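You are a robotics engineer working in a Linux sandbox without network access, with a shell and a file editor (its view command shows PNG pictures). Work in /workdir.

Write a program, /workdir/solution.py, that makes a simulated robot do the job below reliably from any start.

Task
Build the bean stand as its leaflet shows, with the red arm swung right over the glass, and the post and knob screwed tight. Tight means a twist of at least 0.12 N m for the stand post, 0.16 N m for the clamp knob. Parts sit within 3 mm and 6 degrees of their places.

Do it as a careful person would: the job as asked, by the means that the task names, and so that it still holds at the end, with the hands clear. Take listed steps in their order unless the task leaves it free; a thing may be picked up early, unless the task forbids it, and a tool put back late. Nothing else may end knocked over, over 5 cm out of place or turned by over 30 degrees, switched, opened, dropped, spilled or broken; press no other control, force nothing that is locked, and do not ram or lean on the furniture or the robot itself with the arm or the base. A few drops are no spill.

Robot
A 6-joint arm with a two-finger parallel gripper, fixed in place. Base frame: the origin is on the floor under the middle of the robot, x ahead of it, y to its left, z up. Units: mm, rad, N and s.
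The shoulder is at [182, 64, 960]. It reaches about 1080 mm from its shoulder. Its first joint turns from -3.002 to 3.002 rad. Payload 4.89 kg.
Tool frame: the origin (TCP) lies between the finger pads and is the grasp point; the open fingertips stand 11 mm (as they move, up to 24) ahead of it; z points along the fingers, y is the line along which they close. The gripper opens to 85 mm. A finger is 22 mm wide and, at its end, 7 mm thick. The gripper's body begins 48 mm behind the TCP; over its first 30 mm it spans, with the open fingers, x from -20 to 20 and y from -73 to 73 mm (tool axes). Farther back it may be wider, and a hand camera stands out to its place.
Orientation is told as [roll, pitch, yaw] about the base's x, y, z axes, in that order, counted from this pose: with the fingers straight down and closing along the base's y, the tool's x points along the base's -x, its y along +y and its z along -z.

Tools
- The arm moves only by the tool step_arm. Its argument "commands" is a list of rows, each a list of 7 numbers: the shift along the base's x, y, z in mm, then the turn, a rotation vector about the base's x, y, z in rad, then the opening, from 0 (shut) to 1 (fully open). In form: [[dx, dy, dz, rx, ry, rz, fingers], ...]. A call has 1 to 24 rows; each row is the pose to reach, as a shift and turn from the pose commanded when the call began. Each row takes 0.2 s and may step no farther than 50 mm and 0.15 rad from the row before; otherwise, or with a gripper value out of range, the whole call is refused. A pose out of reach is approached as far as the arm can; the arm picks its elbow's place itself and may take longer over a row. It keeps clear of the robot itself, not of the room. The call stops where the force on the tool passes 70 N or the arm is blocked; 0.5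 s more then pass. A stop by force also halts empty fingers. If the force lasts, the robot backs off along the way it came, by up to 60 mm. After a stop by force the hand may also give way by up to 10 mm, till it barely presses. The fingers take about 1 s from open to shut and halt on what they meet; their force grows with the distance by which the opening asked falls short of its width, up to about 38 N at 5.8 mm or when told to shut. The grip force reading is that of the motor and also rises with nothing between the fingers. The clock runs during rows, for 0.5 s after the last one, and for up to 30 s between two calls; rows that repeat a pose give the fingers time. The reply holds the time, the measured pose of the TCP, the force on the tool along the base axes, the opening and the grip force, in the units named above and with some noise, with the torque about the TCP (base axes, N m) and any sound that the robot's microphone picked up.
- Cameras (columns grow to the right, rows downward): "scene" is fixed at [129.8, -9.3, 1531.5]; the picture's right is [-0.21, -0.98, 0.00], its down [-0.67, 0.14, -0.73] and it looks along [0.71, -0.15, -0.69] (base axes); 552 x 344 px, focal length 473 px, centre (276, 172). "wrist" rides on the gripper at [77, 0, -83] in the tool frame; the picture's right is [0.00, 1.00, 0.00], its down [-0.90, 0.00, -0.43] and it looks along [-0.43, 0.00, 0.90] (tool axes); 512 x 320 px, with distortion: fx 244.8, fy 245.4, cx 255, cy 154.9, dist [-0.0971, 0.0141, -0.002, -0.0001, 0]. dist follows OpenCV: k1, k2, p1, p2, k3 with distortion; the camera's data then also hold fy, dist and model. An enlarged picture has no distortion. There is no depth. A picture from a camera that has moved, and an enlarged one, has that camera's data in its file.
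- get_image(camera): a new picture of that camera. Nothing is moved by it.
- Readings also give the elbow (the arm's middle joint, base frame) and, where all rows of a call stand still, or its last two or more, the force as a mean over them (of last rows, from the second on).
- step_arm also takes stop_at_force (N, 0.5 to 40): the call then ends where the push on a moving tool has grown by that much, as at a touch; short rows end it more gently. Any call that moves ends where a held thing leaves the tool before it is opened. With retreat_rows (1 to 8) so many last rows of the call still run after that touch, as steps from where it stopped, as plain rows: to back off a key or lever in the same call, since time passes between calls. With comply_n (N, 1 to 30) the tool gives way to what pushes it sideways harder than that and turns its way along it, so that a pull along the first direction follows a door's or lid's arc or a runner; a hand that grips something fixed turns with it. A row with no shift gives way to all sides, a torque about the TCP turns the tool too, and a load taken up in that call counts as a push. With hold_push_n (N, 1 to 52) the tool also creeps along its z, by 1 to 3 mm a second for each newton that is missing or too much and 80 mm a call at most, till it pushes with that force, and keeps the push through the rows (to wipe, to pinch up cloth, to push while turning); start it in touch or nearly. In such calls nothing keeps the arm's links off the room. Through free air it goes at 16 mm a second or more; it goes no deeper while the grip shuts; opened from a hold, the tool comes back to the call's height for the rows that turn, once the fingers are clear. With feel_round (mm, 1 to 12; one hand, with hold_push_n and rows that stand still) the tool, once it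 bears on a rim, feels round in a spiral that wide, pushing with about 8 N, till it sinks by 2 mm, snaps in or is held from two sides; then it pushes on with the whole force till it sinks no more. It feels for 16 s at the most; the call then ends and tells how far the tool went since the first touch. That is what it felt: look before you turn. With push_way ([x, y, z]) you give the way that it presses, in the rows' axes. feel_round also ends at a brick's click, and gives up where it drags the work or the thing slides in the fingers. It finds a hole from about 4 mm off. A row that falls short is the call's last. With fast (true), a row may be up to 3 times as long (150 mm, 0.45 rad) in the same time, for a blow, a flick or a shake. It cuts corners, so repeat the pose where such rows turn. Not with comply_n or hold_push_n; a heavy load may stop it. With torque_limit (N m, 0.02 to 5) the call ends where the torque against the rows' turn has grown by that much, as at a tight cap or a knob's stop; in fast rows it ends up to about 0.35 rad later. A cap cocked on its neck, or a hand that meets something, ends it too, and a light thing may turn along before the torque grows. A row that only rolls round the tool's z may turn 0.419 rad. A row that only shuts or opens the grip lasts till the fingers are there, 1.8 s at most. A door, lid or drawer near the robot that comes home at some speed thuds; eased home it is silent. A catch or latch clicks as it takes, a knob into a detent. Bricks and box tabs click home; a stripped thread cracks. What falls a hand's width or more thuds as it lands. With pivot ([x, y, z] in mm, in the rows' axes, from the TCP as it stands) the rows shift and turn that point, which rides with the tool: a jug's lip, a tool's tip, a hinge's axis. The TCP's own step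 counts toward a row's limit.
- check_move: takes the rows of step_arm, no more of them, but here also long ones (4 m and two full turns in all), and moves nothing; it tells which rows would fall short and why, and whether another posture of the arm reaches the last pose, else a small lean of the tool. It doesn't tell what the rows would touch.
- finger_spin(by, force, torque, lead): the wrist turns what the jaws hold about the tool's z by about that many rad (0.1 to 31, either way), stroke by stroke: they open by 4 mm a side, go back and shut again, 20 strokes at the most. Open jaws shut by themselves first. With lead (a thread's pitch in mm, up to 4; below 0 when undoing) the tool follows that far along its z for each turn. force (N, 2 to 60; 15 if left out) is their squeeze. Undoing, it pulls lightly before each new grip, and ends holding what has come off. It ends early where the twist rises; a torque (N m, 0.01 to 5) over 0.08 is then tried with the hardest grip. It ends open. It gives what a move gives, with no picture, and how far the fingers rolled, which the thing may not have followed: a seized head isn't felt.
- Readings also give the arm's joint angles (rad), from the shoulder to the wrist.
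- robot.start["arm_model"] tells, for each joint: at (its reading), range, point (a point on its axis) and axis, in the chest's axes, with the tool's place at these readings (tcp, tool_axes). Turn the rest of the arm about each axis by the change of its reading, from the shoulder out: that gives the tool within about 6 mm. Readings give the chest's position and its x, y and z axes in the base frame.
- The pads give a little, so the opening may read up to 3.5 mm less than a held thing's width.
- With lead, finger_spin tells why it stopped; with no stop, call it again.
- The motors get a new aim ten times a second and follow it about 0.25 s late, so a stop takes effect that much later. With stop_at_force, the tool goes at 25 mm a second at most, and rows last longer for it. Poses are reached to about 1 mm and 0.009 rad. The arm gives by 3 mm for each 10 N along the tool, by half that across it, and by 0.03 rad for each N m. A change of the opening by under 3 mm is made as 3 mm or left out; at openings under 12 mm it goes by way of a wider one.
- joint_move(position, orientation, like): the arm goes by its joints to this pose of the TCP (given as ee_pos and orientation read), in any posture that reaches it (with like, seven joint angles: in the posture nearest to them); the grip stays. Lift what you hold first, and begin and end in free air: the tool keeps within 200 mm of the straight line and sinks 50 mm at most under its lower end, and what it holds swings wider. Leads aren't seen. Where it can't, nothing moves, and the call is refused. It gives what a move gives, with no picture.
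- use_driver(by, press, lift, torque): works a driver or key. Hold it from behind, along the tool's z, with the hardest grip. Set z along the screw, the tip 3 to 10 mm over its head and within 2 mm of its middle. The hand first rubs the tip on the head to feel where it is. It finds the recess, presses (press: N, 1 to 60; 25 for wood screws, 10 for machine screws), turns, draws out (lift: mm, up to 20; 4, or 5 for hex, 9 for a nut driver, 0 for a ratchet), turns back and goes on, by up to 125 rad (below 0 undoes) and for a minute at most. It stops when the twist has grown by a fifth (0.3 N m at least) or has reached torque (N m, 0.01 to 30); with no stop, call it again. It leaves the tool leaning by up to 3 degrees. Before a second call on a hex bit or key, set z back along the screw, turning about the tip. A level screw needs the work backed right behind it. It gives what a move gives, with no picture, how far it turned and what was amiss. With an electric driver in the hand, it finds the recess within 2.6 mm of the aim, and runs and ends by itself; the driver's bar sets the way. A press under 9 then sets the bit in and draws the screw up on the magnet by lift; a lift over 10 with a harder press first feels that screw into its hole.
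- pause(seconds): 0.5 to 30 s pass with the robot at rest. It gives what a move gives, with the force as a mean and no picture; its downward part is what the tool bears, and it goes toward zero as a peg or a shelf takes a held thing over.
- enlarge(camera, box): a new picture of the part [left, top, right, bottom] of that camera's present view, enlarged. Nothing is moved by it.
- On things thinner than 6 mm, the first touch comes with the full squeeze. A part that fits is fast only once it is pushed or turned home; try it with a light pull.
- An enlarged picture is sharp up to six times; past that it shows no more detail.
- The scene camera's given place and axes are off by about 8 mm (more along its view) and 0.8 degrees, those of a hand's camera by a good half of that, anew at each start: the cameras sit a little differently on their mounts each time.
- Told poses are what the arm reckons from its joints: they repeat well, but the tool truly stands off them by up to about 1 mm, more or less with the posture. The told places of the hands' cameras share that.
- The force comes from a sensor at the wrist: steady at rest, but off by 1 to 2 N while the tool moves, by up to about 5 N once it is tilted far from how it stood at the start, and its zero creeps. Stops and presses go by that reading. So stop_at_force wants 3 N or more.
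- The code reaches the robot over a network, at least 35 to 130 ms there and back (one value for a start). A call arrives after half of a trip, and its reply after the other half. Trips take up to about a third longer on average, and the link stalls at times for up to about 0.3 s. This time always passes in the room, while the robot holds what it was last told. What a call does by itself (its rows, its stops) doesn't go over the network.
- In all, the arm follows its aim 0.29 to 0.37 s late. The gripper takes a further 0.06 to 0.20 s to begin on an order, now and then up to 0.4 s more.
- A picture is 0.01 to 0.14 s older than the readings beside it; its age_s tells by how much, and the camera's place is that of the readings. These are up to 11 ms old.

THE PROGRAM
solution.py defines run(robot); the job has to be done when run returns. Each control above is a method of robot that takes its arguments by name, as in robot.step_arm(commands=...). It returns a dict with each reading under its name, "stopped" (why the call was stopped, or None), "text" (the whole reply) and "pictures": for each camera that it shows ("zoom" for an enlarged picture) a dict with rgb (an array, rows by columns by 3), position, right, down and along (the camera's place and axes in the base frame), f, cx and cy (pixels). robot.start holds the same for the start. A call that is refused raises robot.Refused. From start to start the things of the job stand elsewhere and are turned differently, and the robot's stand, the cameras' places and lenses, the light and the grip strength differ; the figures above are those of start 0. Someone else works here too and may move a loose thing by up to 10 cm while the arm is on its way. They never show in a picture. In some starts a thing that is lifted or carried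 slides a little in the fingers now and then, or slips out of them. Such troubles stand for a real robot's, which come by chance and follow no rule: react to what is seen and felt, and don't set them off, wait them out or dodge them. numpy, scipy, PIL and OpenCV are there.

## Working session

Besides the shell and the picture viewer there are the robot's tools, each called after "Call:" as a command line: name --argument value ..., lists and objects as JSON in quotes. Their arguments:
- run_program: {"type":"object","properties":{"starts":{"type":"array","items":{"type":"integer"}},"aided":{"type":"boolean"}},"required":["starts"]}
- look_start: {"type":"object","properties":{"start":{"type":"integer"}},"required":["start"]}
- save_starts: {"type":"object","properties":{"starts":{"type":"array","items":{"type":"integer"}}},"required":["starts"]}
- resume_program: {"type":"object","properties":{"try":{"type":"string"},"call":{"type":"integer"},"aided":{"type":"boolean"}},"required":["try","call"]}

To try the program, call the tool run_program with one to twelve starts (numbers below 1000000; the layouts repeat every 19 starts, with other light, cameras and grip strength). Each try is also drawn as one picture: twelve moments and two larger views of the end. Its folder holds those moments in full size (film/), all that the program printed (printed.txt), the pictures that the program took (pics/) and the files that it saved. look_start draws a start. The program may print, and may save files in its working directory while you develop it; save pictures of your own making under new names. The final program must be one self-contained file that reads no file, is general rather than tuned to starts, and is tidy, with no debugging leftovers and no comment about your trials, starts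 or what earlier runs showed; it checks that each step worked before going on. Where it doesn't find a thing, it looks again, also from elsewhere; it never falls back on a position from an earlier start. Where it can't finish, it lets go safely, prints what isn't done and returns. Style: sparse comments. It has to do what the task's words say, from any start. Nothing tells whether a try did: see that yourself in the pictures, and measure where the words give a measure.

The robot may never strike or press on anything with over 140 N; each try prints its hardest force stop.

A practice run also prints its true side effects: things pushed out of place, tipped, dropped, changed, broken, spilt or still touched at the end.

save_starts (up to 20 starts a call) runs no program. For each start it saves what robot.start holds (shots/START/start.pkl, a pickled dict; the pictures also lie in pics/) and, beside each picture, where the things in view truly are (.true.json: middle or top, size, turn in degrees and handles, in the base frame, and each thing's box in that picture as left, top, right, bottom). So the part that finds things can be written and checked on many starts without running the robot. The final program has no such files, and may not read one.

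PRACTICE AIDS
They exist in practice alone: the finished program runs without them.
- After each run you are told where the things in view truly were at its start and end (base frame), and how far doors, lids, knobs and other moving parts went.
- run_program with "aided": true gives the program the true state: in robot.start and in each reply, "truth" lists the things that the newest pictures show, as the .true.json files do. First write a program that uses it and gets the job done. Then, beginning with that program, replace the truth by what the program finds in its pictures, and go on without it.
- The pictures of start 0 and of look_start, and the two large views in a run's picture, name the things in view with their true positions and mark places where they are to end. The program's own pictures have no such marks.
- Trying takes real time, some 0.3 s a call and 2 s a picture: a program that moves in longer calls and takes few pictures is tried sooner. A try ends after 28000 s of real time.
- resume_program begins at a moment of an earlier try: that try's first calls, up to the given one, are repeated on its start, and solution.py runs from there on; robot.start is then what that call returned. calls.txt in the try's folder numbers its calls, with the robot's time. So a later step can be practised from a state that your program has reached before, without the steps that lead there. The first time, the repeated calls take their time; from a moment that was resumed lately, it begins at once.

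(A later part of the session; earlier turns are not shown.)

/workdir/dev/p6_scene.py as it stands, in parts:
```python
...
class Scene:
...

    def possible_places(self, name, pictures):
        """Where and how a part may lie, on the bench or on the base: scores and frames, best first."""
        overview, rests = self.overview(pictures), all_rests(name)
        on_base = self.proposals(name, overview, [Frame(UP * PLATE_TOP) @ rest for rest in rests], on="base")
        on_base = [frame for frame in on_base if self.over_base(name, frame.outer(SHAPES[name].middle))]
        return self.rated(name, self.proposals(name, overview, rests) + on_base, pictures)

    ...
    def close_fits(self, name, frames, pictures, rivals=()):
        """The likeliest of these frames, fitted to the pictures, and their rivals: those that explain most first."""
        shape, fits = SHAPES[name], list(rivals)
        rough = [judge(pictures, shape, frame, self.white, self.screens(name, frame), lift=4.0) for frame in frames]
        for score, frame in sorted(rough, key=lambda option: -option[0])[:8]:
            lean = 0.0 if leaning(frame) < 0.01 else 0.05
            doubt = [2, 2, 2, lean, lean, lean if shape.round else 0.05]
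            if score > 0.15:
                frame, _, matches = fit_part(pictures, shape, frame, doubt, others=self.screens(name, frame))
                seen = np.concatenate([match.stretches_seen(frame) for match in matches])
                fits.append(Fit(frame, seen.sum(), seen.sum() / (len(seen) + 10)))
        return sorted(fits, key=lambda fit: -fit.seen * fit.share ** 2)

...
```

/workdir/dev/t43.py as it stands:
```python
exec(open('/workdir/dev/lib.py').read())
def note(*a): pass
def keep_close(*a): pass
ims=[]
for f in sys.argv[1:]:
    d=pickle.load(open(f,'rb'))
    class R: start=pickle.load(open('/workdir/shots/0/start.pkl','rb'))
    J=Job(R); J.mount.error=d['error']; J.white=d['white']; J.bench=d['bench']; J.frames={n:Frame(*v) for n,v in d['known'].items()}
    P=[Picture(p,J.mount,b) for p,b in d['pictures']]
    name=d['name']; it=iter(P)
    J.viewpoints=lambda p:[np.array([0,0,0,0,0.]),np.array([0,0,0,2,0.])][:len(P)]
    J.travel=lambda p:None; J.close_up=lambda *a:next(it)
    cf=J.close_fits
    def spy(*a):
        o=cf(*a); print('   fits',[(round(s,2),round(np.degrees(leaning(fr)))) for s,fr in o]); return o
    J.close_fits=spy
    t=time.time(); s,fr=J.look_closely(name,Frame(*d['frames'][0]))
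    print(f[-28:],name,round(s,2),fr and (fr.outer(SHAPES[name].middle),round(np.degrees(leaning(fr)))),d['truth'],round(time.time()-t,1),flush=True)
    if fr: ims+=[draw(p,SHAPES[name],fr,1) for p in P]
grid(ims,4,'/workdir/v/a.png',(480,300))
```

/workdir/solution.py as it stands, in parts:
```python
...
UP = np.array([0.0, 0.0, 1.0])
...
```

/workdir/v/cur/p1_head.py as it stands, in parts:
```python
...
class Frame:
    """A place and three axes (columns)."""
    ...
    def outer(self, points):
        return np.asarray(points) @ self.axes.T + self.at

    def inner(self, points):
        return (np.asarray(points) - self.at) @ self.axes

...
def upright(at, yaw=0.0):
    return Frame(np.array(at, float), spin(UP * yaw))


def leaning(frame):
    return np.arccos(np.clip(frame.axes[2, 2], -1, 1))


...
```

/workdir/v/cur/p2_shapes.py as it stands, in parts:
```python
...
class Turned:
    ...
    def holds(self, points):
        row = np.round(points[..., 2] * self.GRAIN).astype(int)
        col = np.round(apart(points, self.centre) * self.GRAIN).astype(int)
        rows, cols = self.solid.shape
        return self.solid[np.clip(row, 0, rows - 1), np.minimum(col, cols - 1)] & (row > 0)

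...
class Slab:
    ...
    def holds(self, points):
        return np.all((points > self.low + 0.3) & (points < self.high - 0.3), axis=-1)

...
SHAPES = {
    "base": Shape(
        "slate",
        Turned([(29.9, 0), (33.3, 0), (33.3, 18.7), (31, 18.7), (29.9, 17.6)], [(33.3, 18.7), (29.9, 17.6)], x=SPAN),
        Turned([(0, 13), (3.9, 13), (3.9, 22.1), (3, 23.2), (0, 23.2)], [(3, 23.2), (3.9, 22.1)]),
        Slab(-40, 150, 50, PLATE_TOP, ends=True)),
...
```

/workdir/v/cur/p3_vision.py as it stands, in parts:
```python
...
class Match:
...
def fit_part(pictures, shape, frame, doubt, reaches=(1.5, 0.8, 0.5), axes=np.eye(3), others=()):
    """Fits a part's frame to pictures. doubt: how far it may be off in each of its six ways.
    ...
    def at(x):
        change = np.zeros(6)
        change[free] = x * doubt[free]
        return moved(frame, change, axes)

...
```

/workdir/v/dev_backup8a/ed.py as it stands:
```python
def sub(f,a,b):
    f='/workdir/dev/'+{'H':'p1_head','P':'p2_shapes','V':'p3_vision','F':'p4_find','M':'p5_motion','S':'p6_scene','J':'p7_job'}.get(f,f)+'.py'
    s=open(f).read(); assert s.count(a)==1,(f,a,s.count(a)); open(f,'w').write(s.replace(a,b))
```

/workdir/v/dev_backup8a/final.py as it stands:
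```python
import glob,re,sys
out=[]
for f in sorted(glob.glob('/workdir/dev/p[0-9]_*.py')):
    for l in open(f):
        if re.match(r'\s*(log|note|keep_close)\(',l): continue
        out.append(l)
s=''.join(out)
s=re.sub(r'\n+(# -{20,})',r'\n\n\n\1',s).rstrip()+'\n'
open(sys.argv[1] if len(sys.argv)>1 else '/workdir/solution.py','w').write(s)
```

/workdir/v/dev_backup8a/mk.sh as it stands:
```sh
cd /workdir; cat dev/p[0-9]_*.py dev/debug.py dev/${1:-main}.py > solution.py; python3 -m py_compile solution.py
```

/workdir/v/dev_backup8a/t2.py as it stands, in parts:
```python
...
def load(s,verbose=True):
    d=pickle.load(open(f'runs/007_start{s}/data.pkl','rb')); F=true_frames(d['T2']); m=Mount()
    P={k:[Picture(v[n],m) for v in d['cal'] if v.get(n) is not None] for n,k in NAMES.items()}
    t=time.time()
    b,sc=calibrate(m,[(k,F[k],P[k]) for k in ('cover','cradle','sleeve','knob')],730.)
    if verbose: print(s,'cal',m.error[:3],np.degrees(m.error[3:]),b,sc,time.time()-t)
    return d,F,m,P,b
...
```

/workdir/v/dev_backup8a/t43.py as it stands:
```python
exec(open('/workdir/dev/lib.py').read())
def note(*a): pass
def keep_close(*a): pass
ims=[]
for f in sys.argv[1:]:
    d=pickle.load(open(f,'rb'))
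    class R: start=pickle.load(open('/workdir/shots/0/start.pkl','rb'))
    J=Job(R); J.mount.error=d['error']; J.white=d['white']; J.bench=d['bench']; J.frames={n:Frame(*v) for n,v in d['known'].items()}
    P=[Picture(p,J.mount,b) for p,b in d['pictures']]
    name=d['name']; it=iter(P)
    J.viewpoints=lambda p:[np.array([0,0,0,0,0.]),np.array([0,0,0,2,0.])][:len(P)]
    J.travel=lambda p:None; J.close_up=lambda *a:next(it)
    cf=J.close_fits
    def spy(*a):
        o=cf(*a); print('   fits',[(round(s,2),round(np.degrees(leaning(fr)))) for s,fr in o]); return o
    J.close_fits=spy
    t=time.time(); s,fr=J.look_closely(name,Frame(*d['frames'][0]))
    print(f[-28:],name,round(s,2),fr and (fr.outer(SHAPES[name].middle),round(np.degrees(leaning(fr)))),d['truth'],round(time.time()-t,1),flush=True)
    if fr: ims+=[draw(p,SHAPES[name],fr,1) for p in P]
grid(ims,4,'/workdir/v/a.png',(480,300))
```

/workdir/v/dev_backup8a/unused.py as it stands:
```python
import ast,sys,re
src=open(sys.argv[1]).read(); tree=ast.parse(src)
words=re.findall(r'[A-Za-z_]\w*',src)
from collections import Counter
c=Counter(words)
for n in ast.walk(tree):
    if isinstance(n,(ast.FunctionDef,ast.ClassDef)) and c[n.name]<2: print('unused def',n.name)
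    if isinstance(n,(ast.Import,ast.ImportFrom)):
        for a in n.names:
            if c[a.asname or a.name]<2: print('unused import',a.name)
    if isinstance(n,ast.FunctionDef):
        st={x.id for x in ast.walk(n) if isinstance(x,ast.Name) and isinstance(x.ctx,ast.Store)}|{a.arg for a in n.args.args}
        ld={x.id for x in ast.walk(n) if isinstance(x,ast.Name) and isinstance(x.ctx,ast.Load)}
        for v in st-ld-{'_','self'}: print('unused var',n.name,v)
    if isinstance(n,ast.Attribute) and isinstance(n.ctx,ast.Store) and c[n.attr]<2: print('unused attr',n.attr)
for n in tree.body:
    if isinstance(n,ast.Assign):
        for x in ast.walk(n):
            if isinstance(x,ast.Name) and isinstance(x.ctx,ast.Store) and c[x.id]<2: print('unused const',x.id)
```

Call:
run_program --starts '[5,11,13,1]' --aided true

```text
start 5: the program ran to its end; ended at 1593 s after 788 calls; force stops 0; side effects: none; picture: runs/067_start5/film.png
truly, at the start (base frame, mm): stand base middle [843.0, 71.0, 741.0], turned -45.0 degrees; glass cradle middle [853.0, -135.0, 742.0], turned 78.0 degrees; measuring glass middle [923.0, -64.0, 763.0], turned 12.0 degrees; spacer sleeve middle [690.0, 62.0, 745.0], turned -139.0 degrees; swing arm middle [761.0, -46.0, 741.0], turned 158.0 degrees; bean hopper middle [613.0, 197.0, 772.0], turned 104.0 degrees; stopper rod middle [649.0, 140.0, 806.0], turned -45.0 degrees; hopper cover middle [697.0, -142.0, 742.0], turned -74.0 degrees; stand post middle [608.0, 99.0, 800.0], turned -45.0 degrees; clamp knob middle [631.0, -2.0, 741.0], turned 69.0 degrees; blue bulb adapter middle [458.0, 172.0, 777.0], turned -45.0 degrees; green bulb adapter middle [514.0, 228.0, 777.0], turned -45.0 degrees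; red bulb middle [397.0, 233.0, 772.0], turned -45.0 degrees; blue bulb middle [453.0, 289.0, 772.0], turned -45.0 degrees; yellow bulb adapter middle [392.0, 350.0, 777.0], turned -45.0 degrees
truly, at the end (base frame, mm): stand base middle [842.0, 71.0, 741.0], turned -45.0 degrees; glass cradle middle [874.0, 39.0, 756.0], turned 64.0 degrees; measuring glass middle [874.0, 38.0, 781.0], turned 19.0 degrees; spacer sleeve middle [804.0, 109.0, 830.0], turned 96.0 degrees; swing arm middle [841.0, 72.0, 854.0], turned -46.0 degrees; bean hopper middle [874.0, 37.0, 868.0], turned 119.0 degrees; stopper rod middle [874.0, 36.0, 900.0], turned 49.0 degrees; hopper cover middle [874.0, 37.0, 917.0], turned -52.0 degrees; stand post middle [804.0, 110.0, 810.0], turned -36.0 degrees; clamp knob middle [804.0, 110.0, 878.0], turned 103.0 degrees; bean stand leaflet middle [938.0, 228.0, 863.0], turned -43.0 degrees; lens box middle [1022.0, -209.0, 739.0], turned 43.0 degrees
truly, parts that move: brown mailer left inner wall turns from 90 (shut) to 0 (open) degrees: 0 at the start, 0 to 0 on the way, 0 at the end; brown mailer left wall top turns from 90 (shut) to 0 (open) degrees: 0 at the start, 0 to 0 on the way, 0 at the end; brown mailer left front ear turns from 90 (shut) to 0 (open) degrees: -0 at the start, -0 to -0 on the way, -0 at the end; brown mailer left outer wall turns from 90 (shut) to 0 (open) degrees: -0 at the start, -0 to -0 on the way, -0 at the end; brown mailer left back ear turns from 90 (shut) to 0 (open) degrees: 0 at the start, 0 to 0 on the way, 0 at the end
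Trouble: the part slipped out of the fingers.
Trouble: the part slipped out of the fingers.
Trouble: the part slipped out of the fingers.
Trouble: the part slipped out of the fingers.
Trouble: the part slipped out of the fingers.
The bean stand is built.

start 11: the program ran to its end; ended at 1442 s after 790 calls; force stops 0; side effects: none; picture: runs/067_start11/film.png
truly, at the start (base frame, mm): stand base middle [825.0, 231.0, 741.0], turned -68.0 degrees; glass cradle middle [808.0, -52.0, 742.0], turned -149.0 degrees; measuring glass middle [943.0, 94.0, 763.0], turned 133.0 degrees; spacer sleeve middle [575.0, 310.0, 745.0], turned 45.0 degrees; swing arm middle [700.0, 105.0, 741.0], turned 50.0 degrees; bean hopper middle [699.0, 427.0, 772.0], turned 124.0 degrees; stopper rod middle [649.0, 281.0, 806.0], turned -45.0 degrees; hopper cover middle [853.0, 36.0, 742.0], turned -33.0 degrees; stand post middle [608.0, 240.0, 800.0], turned -45.0 degrees; clamp knob middle [756.0, 20.0, 741.0], turned 134.0 degrees; blue bulb adapter middle [458.0, 313.0, 777.0], turned -45.0 degrees; red bulb middle [397.0, 374.0, 772.0], turned -45.0 degrees; dome night light middle [336.0, 435.0, 773.0], turned -45.0 degrees; green bulb adapter middle [514.0, 370.0, 777.0], turned -45.0 degrees; blue bulb middle [453.0, 431.0, 772.0], turned -45.0 degrees; yellow bulb adapter middle [392.0, 491.0, 777.0], turned -45.0 degrees
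truly, at the end (base frame, mm): stand base middle [825.0, 231.0, 741.0], turned -68.0 degrees; glass cradle middle [841.0, 189.0, 756.0], turned -120.0 degrees; measuring glass middle [841.0, 188.0, 781.0], turned 141.0 degrees; spacer sleeve middle [804.0, 282.0, 830.0], turned 99.0 degrees; swing arm middle [824.0, 232.0, 854.0], turned -68.0 degrees; bean hopper middle [841.0, 189.0, 868.0], turned 69.0 degrees; stopper rod middle [841.0, 189.0, 900.0], turned -55.0 degrees; hopper cover middle [841.0, 188.0, 917.0], turned -23.0 degrees; stand post middle [804.0, 282.0, 810.0], turned -54.0 degrees; clamp knob middle [804.0, 282.0, 878.0], turned 155.0 degrees; bean stand leaflet middle [986.0, 357.0, 863.0], turned -45.0 degrees
truly, parts that move: brown mailer left inner wall turns from 90 (shut) to 0 (open) degrees: 0 at the start, 0 to 0 on the way, 0 at the end; brown mailer left wall top turns from 90 (shut) to 0 (open) degrees: 0 at the start, 0 to 0 on the way, 0 at the end; brown mailer left outer wall turns from 90 (shut) to 0 (open) degrees: -0 at the start, -0 to -0 on the way, -0 at the end; brown mailer left back ear turns from 90 (shut) to 0 (open) degrees: 0 at the start, 0 to 0 on the way, 0 at the end; brown mailer left lid wing turns from 90 (shut) to 0 (open) degrees: 0 at the start, 0 to 0 on the way, 0 at the end
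Trouble: the cradle is not where it was expected.
Trouble: the part slipped out of the fingers.
Trouble: the part slipped out of the fingers.
The bean stand is built.

start 13: the program ran to its end; ended at 2081 s after 891 calls; force stops 0; side effects: bs knob on the floor; picture: runs/067_start13/film.png
truly, at the start (base frame, mm): stand base middle [975.0, 129.0, 741.0], turned -44.0 degrees; glass cradle middle [1013.0, -176.0, 742.0], turned 145.0 degrees; measuring glass middle [859.0, -59.0, 763.0], turned -6.0 degrees; spacer sleeve middle [924.0, -227.0, 745.0], turned -39.0 degrees; swing arm middle [756.0, 23.0, 741.0], turned -56.0 degrees; bean hopper middle [819.0, 310.0, 772.0], turned 125.0 degrees; stopper rod middle [755.0, 175.0, 806.0], turned -45.0 degrees; hopper cover middle [813.0, 109.0, 742.0], turned -136.0 degrees; stand post middle [714.0, 134.0, 800.0], turned -45.0 degrees; clamp knob middle [590.0, 118.0, 741.0], turned 84.0 degrees; dome night light middle [442.0, 329.0, 773.0], turned -45.0 degrees; yellow bulb adapter middle [499.0, 385.0, 777.0], turned -45.0 degrees; red bulb middle [503.0, 268.0, 772.0], turned -45.0 degrees; blue bulb middle [559.0, 325.0, 772.0], turned -45.0 degrees; blue bulb adapter middle [564.0, 207.0, 777.0], turned -45.0 degrees; green bulb adapter middle [620.0, 264.0, 777.0], turned -45.0 degrees
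truly, at the end (base frame, mm): stand base middle [975.0, 129.0, 741.0], turned -44.0 degrees; glass cradle middle [1008.0, 97.0, 756.0], turned -160.0 degrees; measuring glass middle [1007.0, 97.0, 781.0], turned 20.0 degrees; spacer sleeve middle [935.0, 168.0, 830.0], turned -12.0 degrees; swing arm middle [974.0, 130.0, 854.0], turned -44.0 degrees; bean hopper middle [819.0, 310.0, 772.0], turned 125.0 degrees; stopper rod middle [755.0, 175.0, 806.0], turned -45.0 degrees; hopper cover middle [819.0, 110.0, 742.0], turned -136.0 degrees; stand post middle [935.0, 167.0, 810.0], turned -64.0 degrees; lamp strip leaflet middle [727.0, 614.0, 863.0], turned -45.0 degrees; green bulb adapter middle [620.0, 264.0, 777.0], turned -45.0 degrees; blue bulb middle [559.0, 325.0, 772.0], turned -45.0 degrees; bean stand leaflet middle [1092.0, 250.0, 863.0], turned -45.0 degrees; blue bulb adapter middle [564.0, 207.0, 777.0], turned -45.0 degrees; yellow bulb adapter middle [499.0, 385.0, 777.0], turned -45.0 degrees; red bulb middle [503.0, 268.0, 772.0], turned -45.0 degrees
truly, parts that move: brown mailer left inner wall turns from 90 (shut) to 0 (open) degrees: 0 at the start, 0 to 0 on the way, 0 at the end; brown mailer left back ear turns from 90 (shut) to 0 (open) degrees: 0 at the start, 0 to 0 on the way, 0 at the end; brown mailer left lid wing turns from 90 (shut) to 0 (open) degrees: 0 at the start, 0 to 0 on the way, 0 at the end; brown mailer lid turns from 90 (shut) to 0 (open) degrees: -0 at the start, -0 to -0 on the way, -0 at the end; brown mailer left wall top turns from 90 (shut) to 0 (open) degrees: 0 at the start, 0 to 0 on the way, 0 at the end; brown mailer left outer wall turns from 90 (shut) to 0 (open) degrees: -0 at the start, -0 to -0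 on the way, -0 at the end; brown mailer left front ear turns from 90 (shut) to 0 (open) degrees: -0 at the start, -0 to -0 on the way, -0 at the end; brown mailer front wall turns from 90 (shut) to 0 (open) degrees: 0 at the start, 0 to 0 on the way, 0 at the end
Trouble: the part slipped out of the fingers.
Trouble: the cradle is not where it was expected.
Trouble: the part slipped out of the fingers.
Trouble: no way to take the knob.
Trouble: no way to take the knob.
Trouble: the part is out of view.
Trouble: the part is out of view.
Trouble: no way to take the knob.
Trouble: no way to take the knob.
Stopped: no way to take the knob. Not done: fitting the knob, clamping the arm over the glass, fitting the hopper, fitting the rod, checking the hopper's place, fitting the cover, the last check.

start 1: the program ran to its end; ended at 4038 s after 1426 calls; force stops 0; side effects: bs hopper on the floor; picture: runs/067_start1/film.png
truly, at the start (base frame, mm): stand base middle [796.0, 103.0, 741.0], turned -57.0 degrees; glass cradle middle [967.0, -42.0, 742.0], turned 51.0 degrees; measuring glass middle [856.0, -104.0, 763.0], turned -6.0 degrees; spacer sleeve middle [685.0, 327.0, 745.0], turned -40.0 degrees; swing arm middle [744.0, -8.0, 741.0], turned -43.0 degrees; bean hopper middle [609.0, 39.0, 772.0], turned 7.0 degrees; stopper rod middle [614.0, 175.0, 806.0], turned -45.0 degrees; hopper cover middle [782.0, -162.0, 742.0], turned 143.0 degrees; stand post middle [573.0, 134.0, 800.0], turned -45.0 degrees; clamp knob middle [703.0, -85.0, 741.0], turned -122.0 degrees; green bulb adapter middle [479.0, 264.0, 777.0], turned -45.0 degrees; blue bulb adapter middle [422.0, 207.0, 777.0], turned -45.0 degrees; blue bulb middle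 [418.0, 325.0, 772.0], turned -45.0 degrees; red bulb middle [361.0, 268.0, 772.0], turned -45.0 degrees; yellow bulb adapter middle [357.0, 385.0, 777.0], turned -45.0 degrees; dome night light middle [301.0, 329.0, 773.0], turned -45.0 degrees
truly, at the end (base frame, mm): stand base middle [796.0, 103.0, 741.0], turned -57.0 degrees; glass cradle middle [820.0, 66.0, 756.0], turned 55.0 degrees; measuring glass middle [808.0, -64.0, 756.0], turned -1.0 degrees; spacer sleeve middle [766.0, 149.0, 830.0], turned -58.0 degrees; swing arm middle [793.0, 103.0, 855.0], turned -59.0 degrees; bean hopper middle [266.0, -481.0, 24.0], turned -170.0 degrees; stopper rod middle [614.0, 175.0, 806.0], turned -45.0 degrees; hopper cover middle [782.0, -162.0, 742.0], turned 143.0 degrees; stand post middle [766.0, 149.0, 810.0], turned -66.0 degrees; clamp knob middle [766.0, 149.0, 878.0], turned -99.0 degrees; lamp strip leaflet middle [586.0, 614.0, 863.0], turned -45.0 degrees; blue bulb middle [418.0, 325.0, 772.0], turned -45.0 degrees; green bulb adapter middle [479.0, 264.0, 777.0], turned -45.0 degrees; yellow bulb adapter middle [357.0, 385.0, 777.0], turned -45.0 degrees; red bulb middle [361.0, 268.0, 772.0], turned -45.0 degrees; blue bulb adapter middle [422.0, 207.0, 777.0], turned -45.0 degrees
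truly, parts that move: brown mailer left inner wall turns from 90 (shut) to 0 (open) degrees: 0 at the start, 0 to 0 on the way, 0 at the end; brown mailer left back ear turns from 90 (shut) to 0 (open) degrees: 0 at the start, 0 to 0 on the way, 0 at the end; brown mailer left lid wing turns from 90 (shut) to 0 (open) degrees: 0 at the start, 0 to 0 on the way, 0 at the end; brown mailer left wall top turns from 90 (shut) to 0 (open) degrees: 0 at the start, 0 to 0 on the way, 0 at the end; brown mailer left outer wall turns from 90 (shut) to 0 (open) degrees: -0 at the start, -0 to -0 on the way, -0 at the end; brown mailer left front ear turns from 90 (shut) to 0 (open) degrees: -0 at the start, -0 to -0 on the way, -0 at the end
Trouble: the part slipped out of the fingers.
Trouble: the glass is not where it was expected.
Trouble: the part slipped out of the fingers.
Trouble: the hopper cannot be found.
Trouble: the hopper cannot be found.
Trouble: the part slipped out of the fingers.
Trouble: the hopper cannot be found.
Trouble: the hopper cannot be found.
Trouble: the hopper cannot be found.
Stopped: the hopper cannot be found. Not done: fitting the hopper, fitting the rod, checking the hopper's place, fitting the cover, the last check.
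```

```bash
cd /workdir; for s in 1 13; do echo == $s; grep "DROPPED\|SOUND\|RETRY\|relocate\|close \|swing \|set down\|placed\|dragging\|will drop" runs/067_start$s/log.txt | cut -c1-230 | head -64; done; diff <(grep -v '^[0-9]* [0-9.]*$' v/t42a.txt) <(grep -v '^[0-9]* [0-9.]*$' v/t42c.txt) | head -20;  diff <(grep -v '^[0-9]* [0-9.]*$' v/t42b.txt) <(grep -v '^[0-9]* [0-9.]*$' v/t42c.txt) | head -20
```

```text
== 1
will drop ['cradle', 'hopper']
DROPPED cradle from [940.61 -15.62 820.89] [([941.0, -13.0, 742.0], [58.0, 58.0, 24.0], [730.0, 754.0])]
RETRY Dropped('the part slipped out of the fingers') 204.6 [939.2  -15.14 850.07  -0.17  -0.15] 
  relocate cradle [(2.22, array([939., -13., 743.]), 0), (2.09, array([940., -13., 743.]), 180), (1.02, array([940., -13., 743.]), 0), (1.02, array([925., -12., 760.]), 90), (0.74, array([939., -13., 743.]), 0), (0.7, array([940.,
  [3] close cradle [940.95 -12.23 731.24] 0.79 0.0
placed cradle [ 0.81 -0.34  0.18] [0. 0.] 0.0 [100.73   0.5   14.38] {'base': -57.0, 'post': -45.0, 'arm': -43.0, 'knob': -122.0}
RETRY Trouble('the glass is not where it was expected') 333.4 [ 854.9  -103.2   861.82   -0.3     0.  ] 
  relocate glass [(1.34, array([949., -81., 764.]), 0), (0.83, array([955., -82., 764.]), 180), (0.52, array([931., -32., 757.]), 85), (0.51, array([370., 171., 757.]), 85), (0.45, array([949., -81., 764.]), 0), (0.37, array([ 990
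  [11] close glass [950.78 -80.96 731.78] 0.66 0.0
placed glass [-0.03  0.73  0.75] [0. 0.] 0.0 [100.43  -0.3   19.24] {'base': -57.0, 'post': -45.0, 'arm': -43.0, 'knob': -122.0}
placed post [0.53 0.26 1.43] [0. 0.] 0.0 [ 0.07  0.59 15.73] {'base': -57.0, 'post': 39.0, 'arm': -43.0, 'knob': -122.0}
placed post [0.26 0.11 1.17]
placed sleeve [0.03 0.25 0.02] [0. 0.] 0.0 [ 0.05  0.38 86.73] {'base': -57.0, 'post': -64.0, 'arm': -43.0, 'knob': -122.0}
placed arm [ 0.3  -0.04  0.23] [-0.3  -0.75] -0.01 [  0.82   0.31 116.75] {'base': -57.0, 'post': -64.0, 'arm': -57.0, 'knob': -122.0}
placed knob [ 0.17 -0.45  0.  ] [0. 0.] 0.0 [  0.63   0.07 138.94] {'base': -57.0, 'post': -64.0, 'arm': -64.0, 'knob': -85.0}
placed knob [-0.14  0.13 -0.53]
placed knob [-0.31  0.18 -0.3 ]
SOUND 523 step_arm 1112.8 ['heard: thud']
SOUND 524 step_arm 1115.2 ['heard: thud']
DROPPED hopper from [609.41  39.78 889.23] [([260.0, -481.0, 24.0], [56.0, 56.0, 85.0], [-26.0, 75.0])]
RETRY Dropped('the part slipped out of the fingers') 1115.2 [608.92  39.31 967.88  -0.17   0.  ] 
  swing arm 0.55 0.55 -0.37
  relocate hopper [(0.32, array([565., 381., 756.]), 73), (0.32, array([614.,  45., 774.]), 0), (0.29, array([587., 380., 759.]), 90), (0.26, array([628.,  85., 756.]), 73), (0.25, array([601., 392., 756.]), 73), (0.23, array([599
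  [66] close hopper [572.19 367.07 766.6 ] 0.24 90.38
  [67] close hopper [523.52 334.9  750.3 ] 0.2 86.29
  [68] close hopper [666.51  68.42 763.87] 0.15 96.01
  [69] close hopper [740.29 283.68 752.62] 0.18 88.35
  [70] close hopper [515.43 425.14 762.61] 0.22 86.6
  swing arm 0.53 0.53 -0.5
  relocate hopper [(0.64, array([624.,  83., 759.]), 90), (0.45, array([699., 299., 756.]), 73), (0.38, array([768.,  54., 780.]), 0), (0.34, array([807., 134., 770.]), 73), (0.34, array([768., 111., 794.]), 0), (0.32, array([615.
  [71] close hopper [661.98  64.83 772.33] 0.17 95.19
  [72] close hopper [740.91 284.4  751.79] 0.16 89.26
  [73] close hopper [824.25  65.08 725.99] 0.31 2.42
  [74] close hopper [819.25 116.19 741.55] 0.22 72.53
  [75] close hopper [656.15  58.83 754.59] 0.14 89.36
  [76] close hopper [511.3  428.59 776.33] 0.2 100.18
  [77] close hopper [617.35 402.92 769.63] 0.23 94.39
RETRY Trouble('the hopper cannot be found') 1574.4 [586.56 380.94 869.06  -0.78   0.  ] 
  swing arm 0.54 0.54 -0.61
  relocate hopper [(0.33, array([567., 382., 756.]), 73), (0.32, array([613.,  45., 774.]), 0), (0.29, array([587., 381., 759.]), 90), (0.28, array([597., 397., 756.]), 73), (0.25, array([628.,  85., 756.]), 73), (0.24, array([699
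  [78] close hopper [597.11 420.24 772.57] 0.19 100.57
  [79] close hopper [648.63  51.58 753.79] 0.15 90.22
  [80] close hopper [620.38 401.61 761.18] 0.2 89.62
  [81] close hopper [661.88  63.86 764.16] 0.16 94.84
  [82] close hopper [740.89 284.35 751.24] 0.17 88.55
  [83] close hopper [689.83 -14.87 748.51] 0.06 63.14
  [84] close hopper [572.26 367.12 765.36] 0.22 90.2
  swing arm 0.52 0.52 -0.57
  relocate hopper [(0.65, array([624.,  85., 759.]), 90), (0.55, array([627.,  88., 759.]), 90), (0.46, array([699., 299., 756.]), 73), (0.4, array([771.,  56., 780.]), 0), (0.34, array([769., 111., 794.]), 0), (0.32, array([615.,
  [85] close hopper [666.64  69.75 773.36] 0.16 95.85
  [86] close hopper [741.26 284.81 750.83] 0.17 89.11
  [87] close hopper [823.77  64.12 726.39] 0.31 2.67
  [88] close hopper [654.43  57.38 751.3 ] 0.13 89.34
  [89] close hopper [669.51 259.52 764.06] 0.14 89.47
  [90] close hopper [421.19 517.88 771.74] 0.26 93.96
  [91] close hopper [512.09 429.22 775.6 ] 0.21 100.06
RETRY Trouble('the hopper cannot be found') 2043.8 [540.96 427.34 869.06  -0.68   0.  ] 
  swing arm 0.54 0.54 -0.6
  relocate hopper [(0.32, array([614.,  45., 774.]), 0), (0.32, array([565., 381., 756.]), 73), (0.3, array([588., 381., 759.]), 90), (0.25, array([628.,  85., 756.]), 73), (0.24, array([598., 383., 756.]), 73), (0.24, array([698.
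  [92] close hopper [656.91  59.74 760.94] 0.14 90.17
  [93] close hopper [605.7  331.62 743.32] 0.17 72.88
  [94] close hopper [617.65 402.82 768.43] 0.23 94.35
  [95] close hopper [661.61  63.77 767.54] 0.18 95.05
  [96] close hopper [740.9  284.51 750.48] 0.17 88.65
== 13
will drop ['cradle', 'knob', 'hopper', 'rod']
DROPPED cradle from [1033.92   45.73  787.69] [([1042.0, 39.0, 751.0], [58.0, 58.0, 24.0], [727.0, 775.0])]
RETRY Dropped('the part slipped out of the fingers') 219.2 [1029.31   45.98  816.77   -0.07   -0.3 ] 
  relocate cradle [(1.37, array([1035.,   39.,  743.]), 180), (1.29, array([1038.,   38.,  743.]), 0), (0.69, array([1040.,   40.,  743.]), 0), (0.5, array([1040.,   39.,  743.]), 180), (0.49, array([1045.,   39.,  743.]), 0), (0.
  [3] close cradle [1039.39   42.47  740.67] 0.87 20.41
set down cradle [ 1.58 -3.2  61.54] 1.8 [-2.17  0.85]
RETRY Trouble('the cradle is not where it was expected') 403.5 [ 847.94 -153.94  820.59    0.68   -0.3 ] 
  relocate cradle [(2.17, array([ 854., -176.,  743.]), 0), (2.07, array([ 855., -177.,  743.]), 180), (0.74, array([ 854., -176.,  743.]), 0), (0.71, array([ 855., -177.,  743.]), 180), (0.58, array([ 846., -157.,  743.]), 0), (0
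  [6] close cradle [ 854.96 -175.77  730.36] 0.74 0.0
placed cradle [ 0.78 -0.04 -0.14] [0. 0.] 0.0 [100.59   0.5   14.06] {'base': -44.0, 'post': -45.0, 'arm': -56.0}
placed glass [-0.56 -0.38  0.54] [0. 0.] 0.0 [100.29  -0.24  18.87] {'base': -44.0, 'post': -45.0, 'arm': -56.0}
placed post [ 0.13  0.04 -0.12] [0. 0.] 0.0 [ 0.07  0.12 14.18] {'base': -44.0, 'post': 38.0, 'arm': -56.0, 'knob': 84.0}
placed post [0.31 0.29 0.56]
placed sleeve [ 0.16  0.58 -0.54] [0. 0.] 0.0 [-0.14  1.11 85.71] {'base': -44.0, 'post': -64.0, 'arm': -56.0}
placed arm [ 0.81 -0.42 -0.05] [-0.56 -0.14] 0.28 [  0.83   0.58 116.02] {'base': -44.0, 'post': -64.0, 'arm': -44.0}
SOUND 403 step_arm 816.0 ['heard: thud, thud']
SOUND 404 step_arm 818.1 ['heard: thud']
DROPPED knob from [785.43 101.73 880.25] [([-82.0, -642.0, 18.0], [36.0, 36.0, 21.0], [-6.0, 42.0])]
RETRY Dropped('the part slipped out of the fingers') 818.1 [785.39 101.47 908.79  -0.05   0.  ] 
  swing arm 0.4 0.38 -3.72
  relocate knob [(0.54, array([925., 194., 755.]), 0), (0.39, array([1124., -173.,  741.]), 0), (0.38, array([938., 189., 755.]), 180), (0.37, array([931., 203., 762.]), 90), (0.34, array([1132., -172.,  741.]), 180), (0.3, array(
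  [43] close knob [899.82 159.24 746.83] 0.29 99.01
  [44] close knob [1104.68 -186.77  747.83] 0.27 87.19
  [45] close knob [1039.49  162.94  771.09] 0.48 101.06
  [46] close knob [944.57 207.77 751.1 ] 0.23 102.21
  [47] close knob [624.08 465.59 768.3 ] 0.27 26.27
  [48] close knob [522.76 558.26 777.62] 0.26 100.3
RETRY NoWay('no way to take the knob') 1027.6 [524.6  576.2  851.22  -0.49   0.  ] 
  swing arm 0.44 0.44 -0.82
  relocate knob [(0.56, array([926., 195., 755.]), 0), (0.37, array([1034.,  161.,  769.]), 101), (0.37, array([927., 199., 755.]), 180), (0.35, array([1124., -173.,  741.]), 0), (0.34, array([932., 204., 762.]), 90), (0.34, array
  [49] close knob [900.86 161.17 750.86] 0.3 99.35
  [50] close knob [1066.55  140.7   748.33] 0.31 109.05
  [51] close knob [1104.96 -187.08  747.95] 0.31 87.26
  [52] close knob [881.61 174.33 749.91] 0.26 91.53
  [53] close knob [1045.08  157.75  771.26] 0.49 100.55
  [54] close knob [534.71 550.62 770.46] 0.24 26.33
  [55] close knob [566.44 511.16 783.27] 0.25 110.13
  [56] close knob [617.52 457.63 786.48] 0.35 149.53
RETRY NoWay('no way to take the knob') 1251.9 [624.6  481.4  851.22   1.72   0.  ] 
  swing arm 0.44 0.44 -1.34
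  relocate knob [(0.52, array([924., 193., 755.]), 0), (0.36, array([1034.,  156.,  769.]), 101), (0.34, array([1124., -171.,  741.]), 0), (0.33, array([1132., -173.,  741.]), 180), (0.33, array([931., 204., 762.]), 90), (0.31, ar
  [57] close knob [900.73 161.09 751.02] 0.3 99.49
  [58] close knob [1028.57  125.69  771.99] 0.31 92.28
  [59] close knob [1104.74 -186.97  748.22] 0.32 87.51
  [60] close knob [999.36 200.49 779.11] 0.39 100.82
RETRY Unseen('the part is out of view') 1461.4 [523.8  576.2  851.22   1.91   0.  ] 
  swing arm 0.44 0.44 -1.34
  relocate knob [(0.56, array([926., 195., 755.]), 0), (0.36, array([927., 199., 755.]), 180), (0.36, array([1032.,  145.,  769.]), 101), (0.35, array([1124., -173.,  741.]), 0), (0.34, array([933., 204., 762.]), 90), (0.34, array
  [61] close knob [900.75 160.85 750.7 ] 0.29 99.36
  [62] close knob [1041.55  147.28  777.37] 0.31 100.62
  [63] close knob [1117.96 -169.59  749.25] 0.27 159.85
  [64] close knob [1056.31  147.04  756.11] 0.44 107.96
RETRY Unseen('the part is out of view') 1671.0 [522.2  575.4  851.22   1.91   0.  ] 
  swing arm 0.44 0.44 -1.34
  relocate knob [(0.54, array([926., 195., 755.]), 0), (0.37, array([933., 204., 762.]), 90), (0.37, array([1032.,  145.,  769.]), 101), (0.35, array([1124., -173.,  741.]), 0), (0.32, array([1132., -173.,  741.]), 180), (0.3, arr
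  [65] close knob [900.79 160.85 749.77] 0.31 99.45
  [66] close knob [1051.17  158.1   767.49] 0.28 86.85
  [67] close knob [1104.38 -186.07  745.02] 0.26 86.9
  [68] close knob [1042.44  159.46  773.23] 0.5 100.84
RETRY NoWay('no way to take the knob') 1830.3 [952.88 137.6  895.19   2.81   0.  ] 
  swing arm 0.45 0.45 -1.34
  relocate knob [(0.49, array([925., 194., 755.]), 0), (0.37, array([1033.,  158.,  771.]), 101), (0.34, array([985., 144., 755.]), 180), (0.33, array([1124., -171.,  741.]), 0), (0.33, array([980., 141., 755.]), 0), (0.33, array(
  [69] close knob [899.61 158.47 745.3 ] 0.3 98.94
  [70] close knob [1027.65  123.61  755.89] 0.3 94.03
145,150c145,150
< 12 cradle t-0.42 c3 y-0.04 -0.12 n13 h807
< 12 glass t-0.00 c3 y-0.37 -0.12 n16 h859
< 12 post t-0.00 c3 y1.24 -0.02 n33 h977
< 12 sleeve t-0.00 c3 y0.40 -0.02 n20 h936
< 12 arm t-0.00 c4 y-0.91 -1.09 n16 h929
< 12 knob t-0.00 c3 y-0.31 -0.02 n20 h927
---
> 12 cradle t-0.42 c3 y-0.04 -0.12 n13 h808
> 12 glass t-0.00 c3 y-0.37 -0.12 n16 h861
> 12 post t-0.00 c3 y0.07 -0.02 n29 h978
> 12 sleeve t-0.00 c3 y0.40 -0.02 n20 h938
> 12 arm t-0.00 c4 y-0.90 -1.09 n16 h930
> 12 knob t-0.00 c3 y-0.31 -0.02 n20 h928
152,153c152,153
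< 12 hopper t-0.00 c4 y-0.06 -0.12 n22 h970
< 12 rod t-0.15 c3 y0.01 -0.12 n20 h1050
---
> 12 hopper t-0.00 c4 y-0.20 -0.12 n22 h971
> 12 rod t-0.15 c3 y0.01 -0.12 n20 h1051
145,150c145,150
< 12 cradle t-0.42 c3 y-0.04 -0.12 n13 h807
< 12 glass t-0.00 c3 y-0.37 -0.12 n16 h859
< 12 post t-0.00 c3 y1.24 -0.02 n33 h977
< 12 sleeve t-0.00 c3 y0.40 -0.02 n20 h936
< 12 arm t-0.00 c4 y-0.91 -1.09 n16 h929
< 12 knob t-0.00 c3 y-0.31 -0.02 n20 h927
---
> 12 cradle t-0.42 c3 y-0.04 -0.12 n13 h808
> 12 glass t-0.00 c3 y-0.37 -0.12 n16 h861
> 12 post t-0.00 c3 y0.07 -0.02 n29 h978
> 12 sleeve t-0.00 c3 y0.40 -0.02 n20 h938
> 12 arm t-0.00 c4 y-0.90 -1.09 n16 h930
> 12 knob t-0.00 c3 y-0.31 -0.02 n20 h928
152,153c152,153
< 12 hopper t-0.00 c4 y-0.06 -0.12 n22 h970
< 12 rod t-0.15 c3 y0.01 -0.12 n20 h1050
---
> 12 hopper t-0.00 c4 y-0.20 -0.12 n22 h971
> 12 rod t-0.15 c3 y0.01 -0.12 n20 h1051
```

View /workdir/runs/067_start1/film.png

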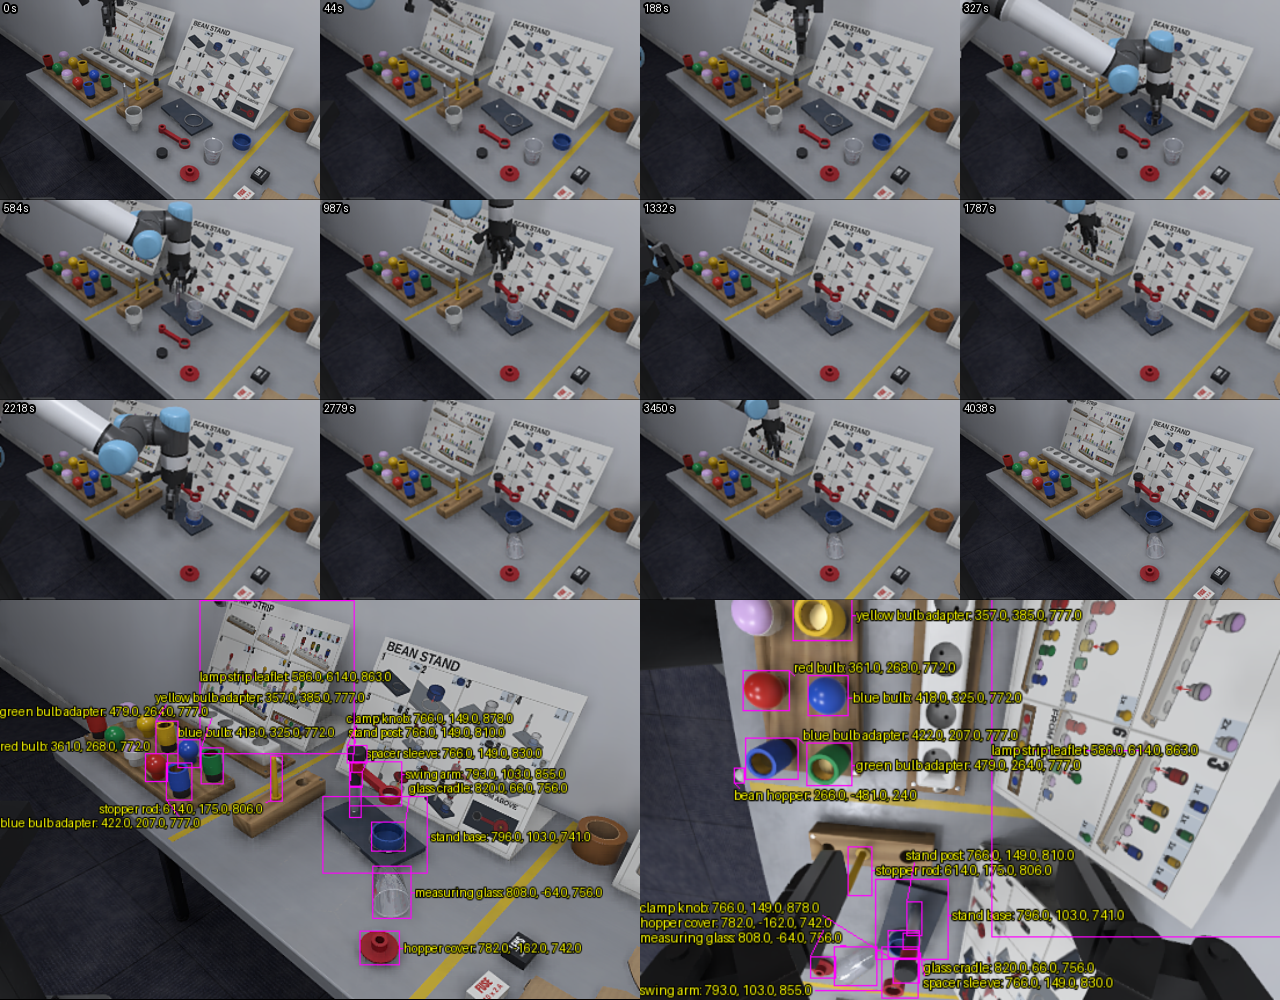

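```bash
cd /workdir; python3 - <<'EOF'
exec(open('dev/ed.py').read())
sub('S','''            if score > 0.15:
                frame, _, matches = fit_part(''','''            if score > 0.15 and not self.within_stand(name, frame):
                frame, _, matches = fit_part(''')
sub('S','''    def possible_places(self, name, pictures):
''','''    def within_stand(self, name, frame):
        """Whether a part at that frame would take up the room of what is built."""
        spots = frame.outer(SHAPES[name].spots)
        inside = [body.holds(where.inner(spots)) for other, where in self.frames.items()
                  if other != name and other in ("base", *self.done) for body in SHAPES[other].bodies]
        return np.mean(np.any(inside, axis=0)) > 0.2

    def possible_places(self, name, pictures):
''')
EOF
grep "close hopper\|gripped\|RETRY" runs/067_start1/log.txt | awk '$0~/gripped|RETRY/ || ($(NF-1)>0.33)' | cut -c1-150 | tail -12
cat > dev/t49.py <<'EOF'
exec(open('/workdir/dev/lib.py').read())
n={}
for i in (0,1): n.update(pickle.load(open(f'/workdir/v/new{i}.pkl','rb')))
for f in sorted(n):
    name,s,fr,T,_=n[f]
    if fr is None or s<SHAPES[name].likely-0.07: continue
    d=pickle.load(open(f,'rb')); F={k:Frame(*v) for k,v in d['known'].items()}
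    spots=Frame(*fr).outer(SHAPES[name].spots)
    ins=[b.holds(w.inner(spots)) for o,w in F.items() if o!=name for b in SHAPES[o].bodies]
    v=np.mean(np.any(ins,axis=0))
    if v>0.03: print(f[14:],name,round(s,2),round(v,2),Frame(*fr).outer(SHAPES[name].middle),T and T[0][0])
EOF
python3 dev/t49.py; sed -i 's/J.frames={n:Frame(\*v) for n,v in d\[.known.\].items()}$/&; J.done=[k for k in list(SEATS)[:list(SEATS).index(d["name"])]] if d["name"] in SEATS else []/' dev/t43.py; python3 dev/t43.py runs/067_start1/close0{72,86,98}.pkl runs/067_start1/close1[01]*.pkl 2>&1 | grep -v fits | cut -c1-130
```

```text
gripped knob [-0.9   0.06 -0.02] 35.4 37.0 [-0.34  0.  ]
gripped hopper [ 0.66 -0.21  0.1 ] 55.8 36.5 [-0.17  0.  ]
RETRY Dropped('the part slipped out of the fingers') 1115.2 [608.92  39.31 967.88  -0.17   0.  ] 
RETRY Trouble('the hopper cannot be found') 1574.4 [586.56 380.94 869.06  -0.78   0.  ] 
RETRY Trouble('the hopper cannot be found') 2043.8 [540.96 427.34 869.06  -0.68   0.  ] 
  [99] close hopper [814.79  62.27 732.85] 0.39 5.75
  [101] close hopper [824.41  67.26 725.7 ] 0.35 2.53
gripped hopper [-1.01  0.05  0.88] 54.1 35.2 [-1.92  0.72]
RETRY Dropped('the part slipped out of the fingers') 2531.1 [811.4   58.2  958.5   -1.92   0.71] 
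RETRY Trouble('the hopper cannot be found') 3008.4 [540.96 427.34 869.06  -0.68   0.  ] 
RETRY Trouble('the hopper cannot be found') 3514.0 [540.96 427.34 869.06  -0.68   0.  ] 
RETRY Trouble('the hopper cannot be found') 4017.1 [540.96 427.34 869.06  -0.68   0.  ] 
029_start23/close049.pkl knob 0.57 0.08 [775.81  70.32 754.73] [776.0, 70.0, 755.0]
029_start23/close055.pkl knob 0.56 0.08 [775.9   70.37 754.63] [776.0, 70.0, 755.0]
029_start23/close062.pkl knob 0.52 0.08 [775.85  70.4  754.38] [776.0, 70.0, 755.0]
029_start23/close069.pkl knob 0.55 0.08 [775.95  70.2  754.65] [776.0, 70.0, 755.0]
030_start28/close048.pkl arm 0.79 0.06 [764.53  12.63 753.8 ] [766.0, 12.0, 755.0]
030_start28/close058.pkl arm 0.82 0.06 [764.66  12.97 753.77] [766.0, 12.0, 755.0]
031_start43/close014.pkl post 0.51 0.05 [701.02  55.4  738.89] [691.0, 50.0, 740.0]
031_start44/close020.pkl post 0.68 0.06 [920.09 112.88 810.81] [920.0, 114.0, 810.0]
032_start45/close014.pkl post 0.72 0.08 [938.96 154.59 739.71] [939.0, 155.0, 740.0]
032_start45/close020.pkl post 0.43 0.04 [931.13 162.68 741.27] [939.0, 155.0, 740.0]
046_start75/close048.pkl knob 0.55 0.08 [774.27 214.22 754.92] []
046_start75/close050.pkl knob 0.51 0.08 [774.23 214.31 755.27] []
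046_start75/close052.pkl knob 0.54 0.08 [774.24 214.22 754.94] []
046_start75/close053.pkl knob 0.5 0.08 [774.08 214.41 754.96] []
046_start76/close017.pkl glass 0.25 0.07 [899.18 284.57 760.07] []
049_start73/close000.pkl arm 0.74 0.21 [846.35  41.44 755.35] []
050_start75/close000.pkl knob 0.51 0.08 [774.23 214.19 755.16] []
066_start5/close025.pkl glass 0.25 0.13 [871.62  37.9  783.71] [873.0, 35.0, 801.0]
  nothing there
runs/067_start1/close072.pkl hopper 0.0 None [([266.0, -481.0, 24.0], [56.0, 56.0, 85.0], [-26.0, 75.0])] 12.8
  nothing there
runs/067_start1/close086.pkl hopper 0.0 None [([266.0, -481.0, 24.0], [56.0, 56.0, 85.0], [-26.0, 75.0])] 13.5
  nothing there
runs/067_start1/close098.pkl hopper 0.0 None [([266.0, -481.0, 24.0], [56.0, 56.0, 85.0], [-26.0, 75.0])] 11.7
  nothing there
runs/067_start1/close100.pkl hopper 0.0 None [([266.0, -481.0, 24.0], [56.0, 56.0, 85.0], [-26.0, 75.0])] 14.0
Traceback (most recent call last):
  File "/workdir/dev/t43.py", line 17, in <module>
    t=time.time(); s,fr=J.look_closely(name,Frame(*d['frames'][0]))
                        ~~~~~~~~~~~~~~^^^^^^^^^^^^^^^^^^^^^^^^^^^^^
  File "/workdir/dev/p6_scene.py", line 320, in look_closely
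  File "/workdir/dev/t43.py", line 15, in spy
TypeError: cannot unpack non-iterable Fit object
```

```bash
cd /workdir; sed -i 's/for s,fr in o\]/for s,fr in [(x.share,x.frame) for x in o]]/' dev/t43.py; python3 - <<'EOF'
exec(open('/workdir/dev/lib.py').read())
n={}
for i in (0,1): n.update(pickle.load(open(f'/workdir/v/new{i}.pkl','rb')))
f='/workdir/runs/049_start73/close000.pkl'
name,s,fr,T,_=n[f]; d=pickle.load(open(f,'rb')); F={k:Frame(*v) for k,v in d['known'].items()}
spots=Frame(*fr).outer(SHAPES[name].spots)
print({o:round(np.mean(np.any([b.holds(w.inner(spots)) for b in SHAPES[o].bodies],axis=0)),2) for o,w in F.items()}, np.degrees(leaning(Frame(*fr))))
d=pickle.load(open('/workdir/runs/067_start1/close098.pkl','rb')); F={k:Frame(*v) for k,v in d['known'].items()}
for z in (726,733,745,760):
    spots=upright([*F['glass'].at[:2]-[3,2],z]).outer(SHAPES['hopper'].spots)
    print(z,np.mean(np.any([b.holds(F[o].inner(spots)) for o in ('base','glass','cradle') for b in SHAPES[o].bodies],axis=0)))
EOF
python3 dev/t43.py runs/067_start1/close1[01]*.pkl 2>&1 | grep -v "fits\|nothing" | cut -c1-110
```

```text
{'base': np.float64(0.21), 'hopper': np.float64(0.0), 'cradle': np.float64(0.0), 'cover': np.float64(0.0), 'arm': np.float64(0.02), 'knob': np.float64(0.0), 'sleeve': np.float64(0.0), 'rod': np.float64(0.0), 'glass': np.float64(0.0), 'post': np.float64(0.0)} 0.0
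726 0.5933333333333334
733 0.6666666666666666
745 0.58
760 0.52
runs/067_start1/close100.pkl hopper 0.0 None [([266.0, -481.0, 24.0], [56.0, 56.0, 85.0], [-26.0, 75.0])] 10.3
runs/067_start1/close101.pkl hopper 0.17 (array([805.67, 175.15, 778.26]), 78) [([266.0, -481.0, 24.0], [56.0,
runs/067_start1/close102.pkl hopper 0.13 (array([625.69,  88.43, 761.41]), 91) [([266.0, -481.0, 24.0], [56.0,
runs/067_start1/close103.pkl hopper 0.0 None [([266.0, -481.0, 24.0], [56.0, 56.0, 85.0], [-26.0, 75.0])] 12.9
runs/067_start1/close106.pkl hopper 0.18 (array([829.41, -60.22, 770.28]), 75) [([266.0, -481.0, 24.0], [56.0,
runs/067_start1/close107.pkl hopper 0.18 (array([785.98, -59.85, 770.72]), 73) [([266.0, -481.0, 24.0], [56.0,
runs/067_start1/close108.pkl hopper 0.25 (array([542.43, 397.56, 766.47]), 91) [([266.0, -481.0, 24.0], [56.0,
runs/067_start1/close109.pkl hopper 0.21 (array([541.41, 398.63, 768.69]), 97) [([266.0, -481.0, 24.0], [56.0,
runs/067_start1/close110.pkl hopper 0.13 (array([778.93, -68.14, 760.81]), 57) [([266.0, -481.0, 24.0], [56.0,
runs/067_start1/close111.pkl hopper 0.21 (array([589.31, 372.45, 764.53]), 91) [([266.0, -481.0, 24.0], [56.0,
runs/067_start1/close112.pkl hopper 0.25 (array([498.29, 441.4 , 767.83]), 92) [([266.0, -481.0, 24.0], [56.0,
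runs/067_start1/close113.pkl hopper 0.14 (array([777.57, -60.33, 760.74]), 55) [([266.0, -481.0, 24.0], [56.0,
runs/067_start1/close114.pkl hopper 0.14 (array([663.86, 118.65, 777.36]), 79) [([266.0, -481.0, 24.0], [56.0,
runs/067_start1/close115.pkl hopper 0.22 (array([588.94, 371.58, 764.98]), 94) [([266.0, -481.0, 24.0], [56.0,
runs/067_start1/close116.pkl hopper 0.28 (array([454.94, 485.46, 765.07]), 88) [([266.0, -481.0, 24.0], [56.0,
runs/067_start1/close117.pkl hopper 0.2 (array([495.69, 444.91, 766.84]), 91) [([266.0, -481.0, 24.0], [56.0, 
runs/067_start1/close118.pkl hopper 0.15 (array([507.38, 185.93, 759.7 ]), 89) [([266.0, -481.0, 24.0], [56.0,
runs/067_start1/close119.pkl hopper 0.21 (array([540.88, 399.04, 769.25]), 97) [([266.0, -481.0, 24.0], [56.0,
```

```bash
cd /workdir; python3 - <<'EOF'
exec(open('dev/ed.py').read())
sub('S','''        spots = frame.outer(SHAPES[name].spots)
        inside =''','''        spots = frame.outer(SHAPES[name].spots) + 3 * UP
        inside =''')
sub('S','''np.mean(np.any(inside, axis=0)) > 0.2''','''np.mean(np.any(inside, axis=0)) > 0.3''')
EOF
python3 dev/t43.py runs/067_start1/close{098,100}.pkl runs/049_start73/close000.pkl runs/066_start5/close002.pkl 2>&1 | grep -v "fits\|nothing" | cut -c1-110
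python3 dev/final.py; awk 'length>120 {print FILENAME": "FNR": "length}' solution.py; python3 dev/unused.py solution.py; python3 -m py_compile solution.py; grep -n "log(\|note(\|keep_close\|truth\|open(" solution.py; wc -l solution.py; mkdir -p v/dev_backup8; cp dev/*.py dev/mk.sh v/dev_backup8/; cp solution.py v/final_d.py
```

```text
runs/067_start1/close098.pkl hopper 0.0 None [([266.0, -481.0, 24.0], [56.0, 56.0, 85.0], [-26.0, 75.0])] 10.2
runs/067_start1/close100.pkl hopper 0.0 None [([266.0, -481.0, 24.0], [56.0, 56.0, 85.0], [-26.0, 75.0])] 9.9
uns/049_start73/close000.pkl arm 0.74 (array([846.35,  41.44, 755.35]), 0) [] 19.2
runs/066_start5/close002.pkl cradle 0.85 (array([ 866.49, -102.33,  742.88]), 0) [([867.0, -101.0, 742.0], [58
unused def __matmul__
unused var edges eye
391:        now, then = np.log(self.smooth + 30), np.log(then + 30)
603:    red, green, blue = np.moveaxis(np.log(picture.colours(uv) / white + 0.05), -1, 0)
2124 solution.py
```

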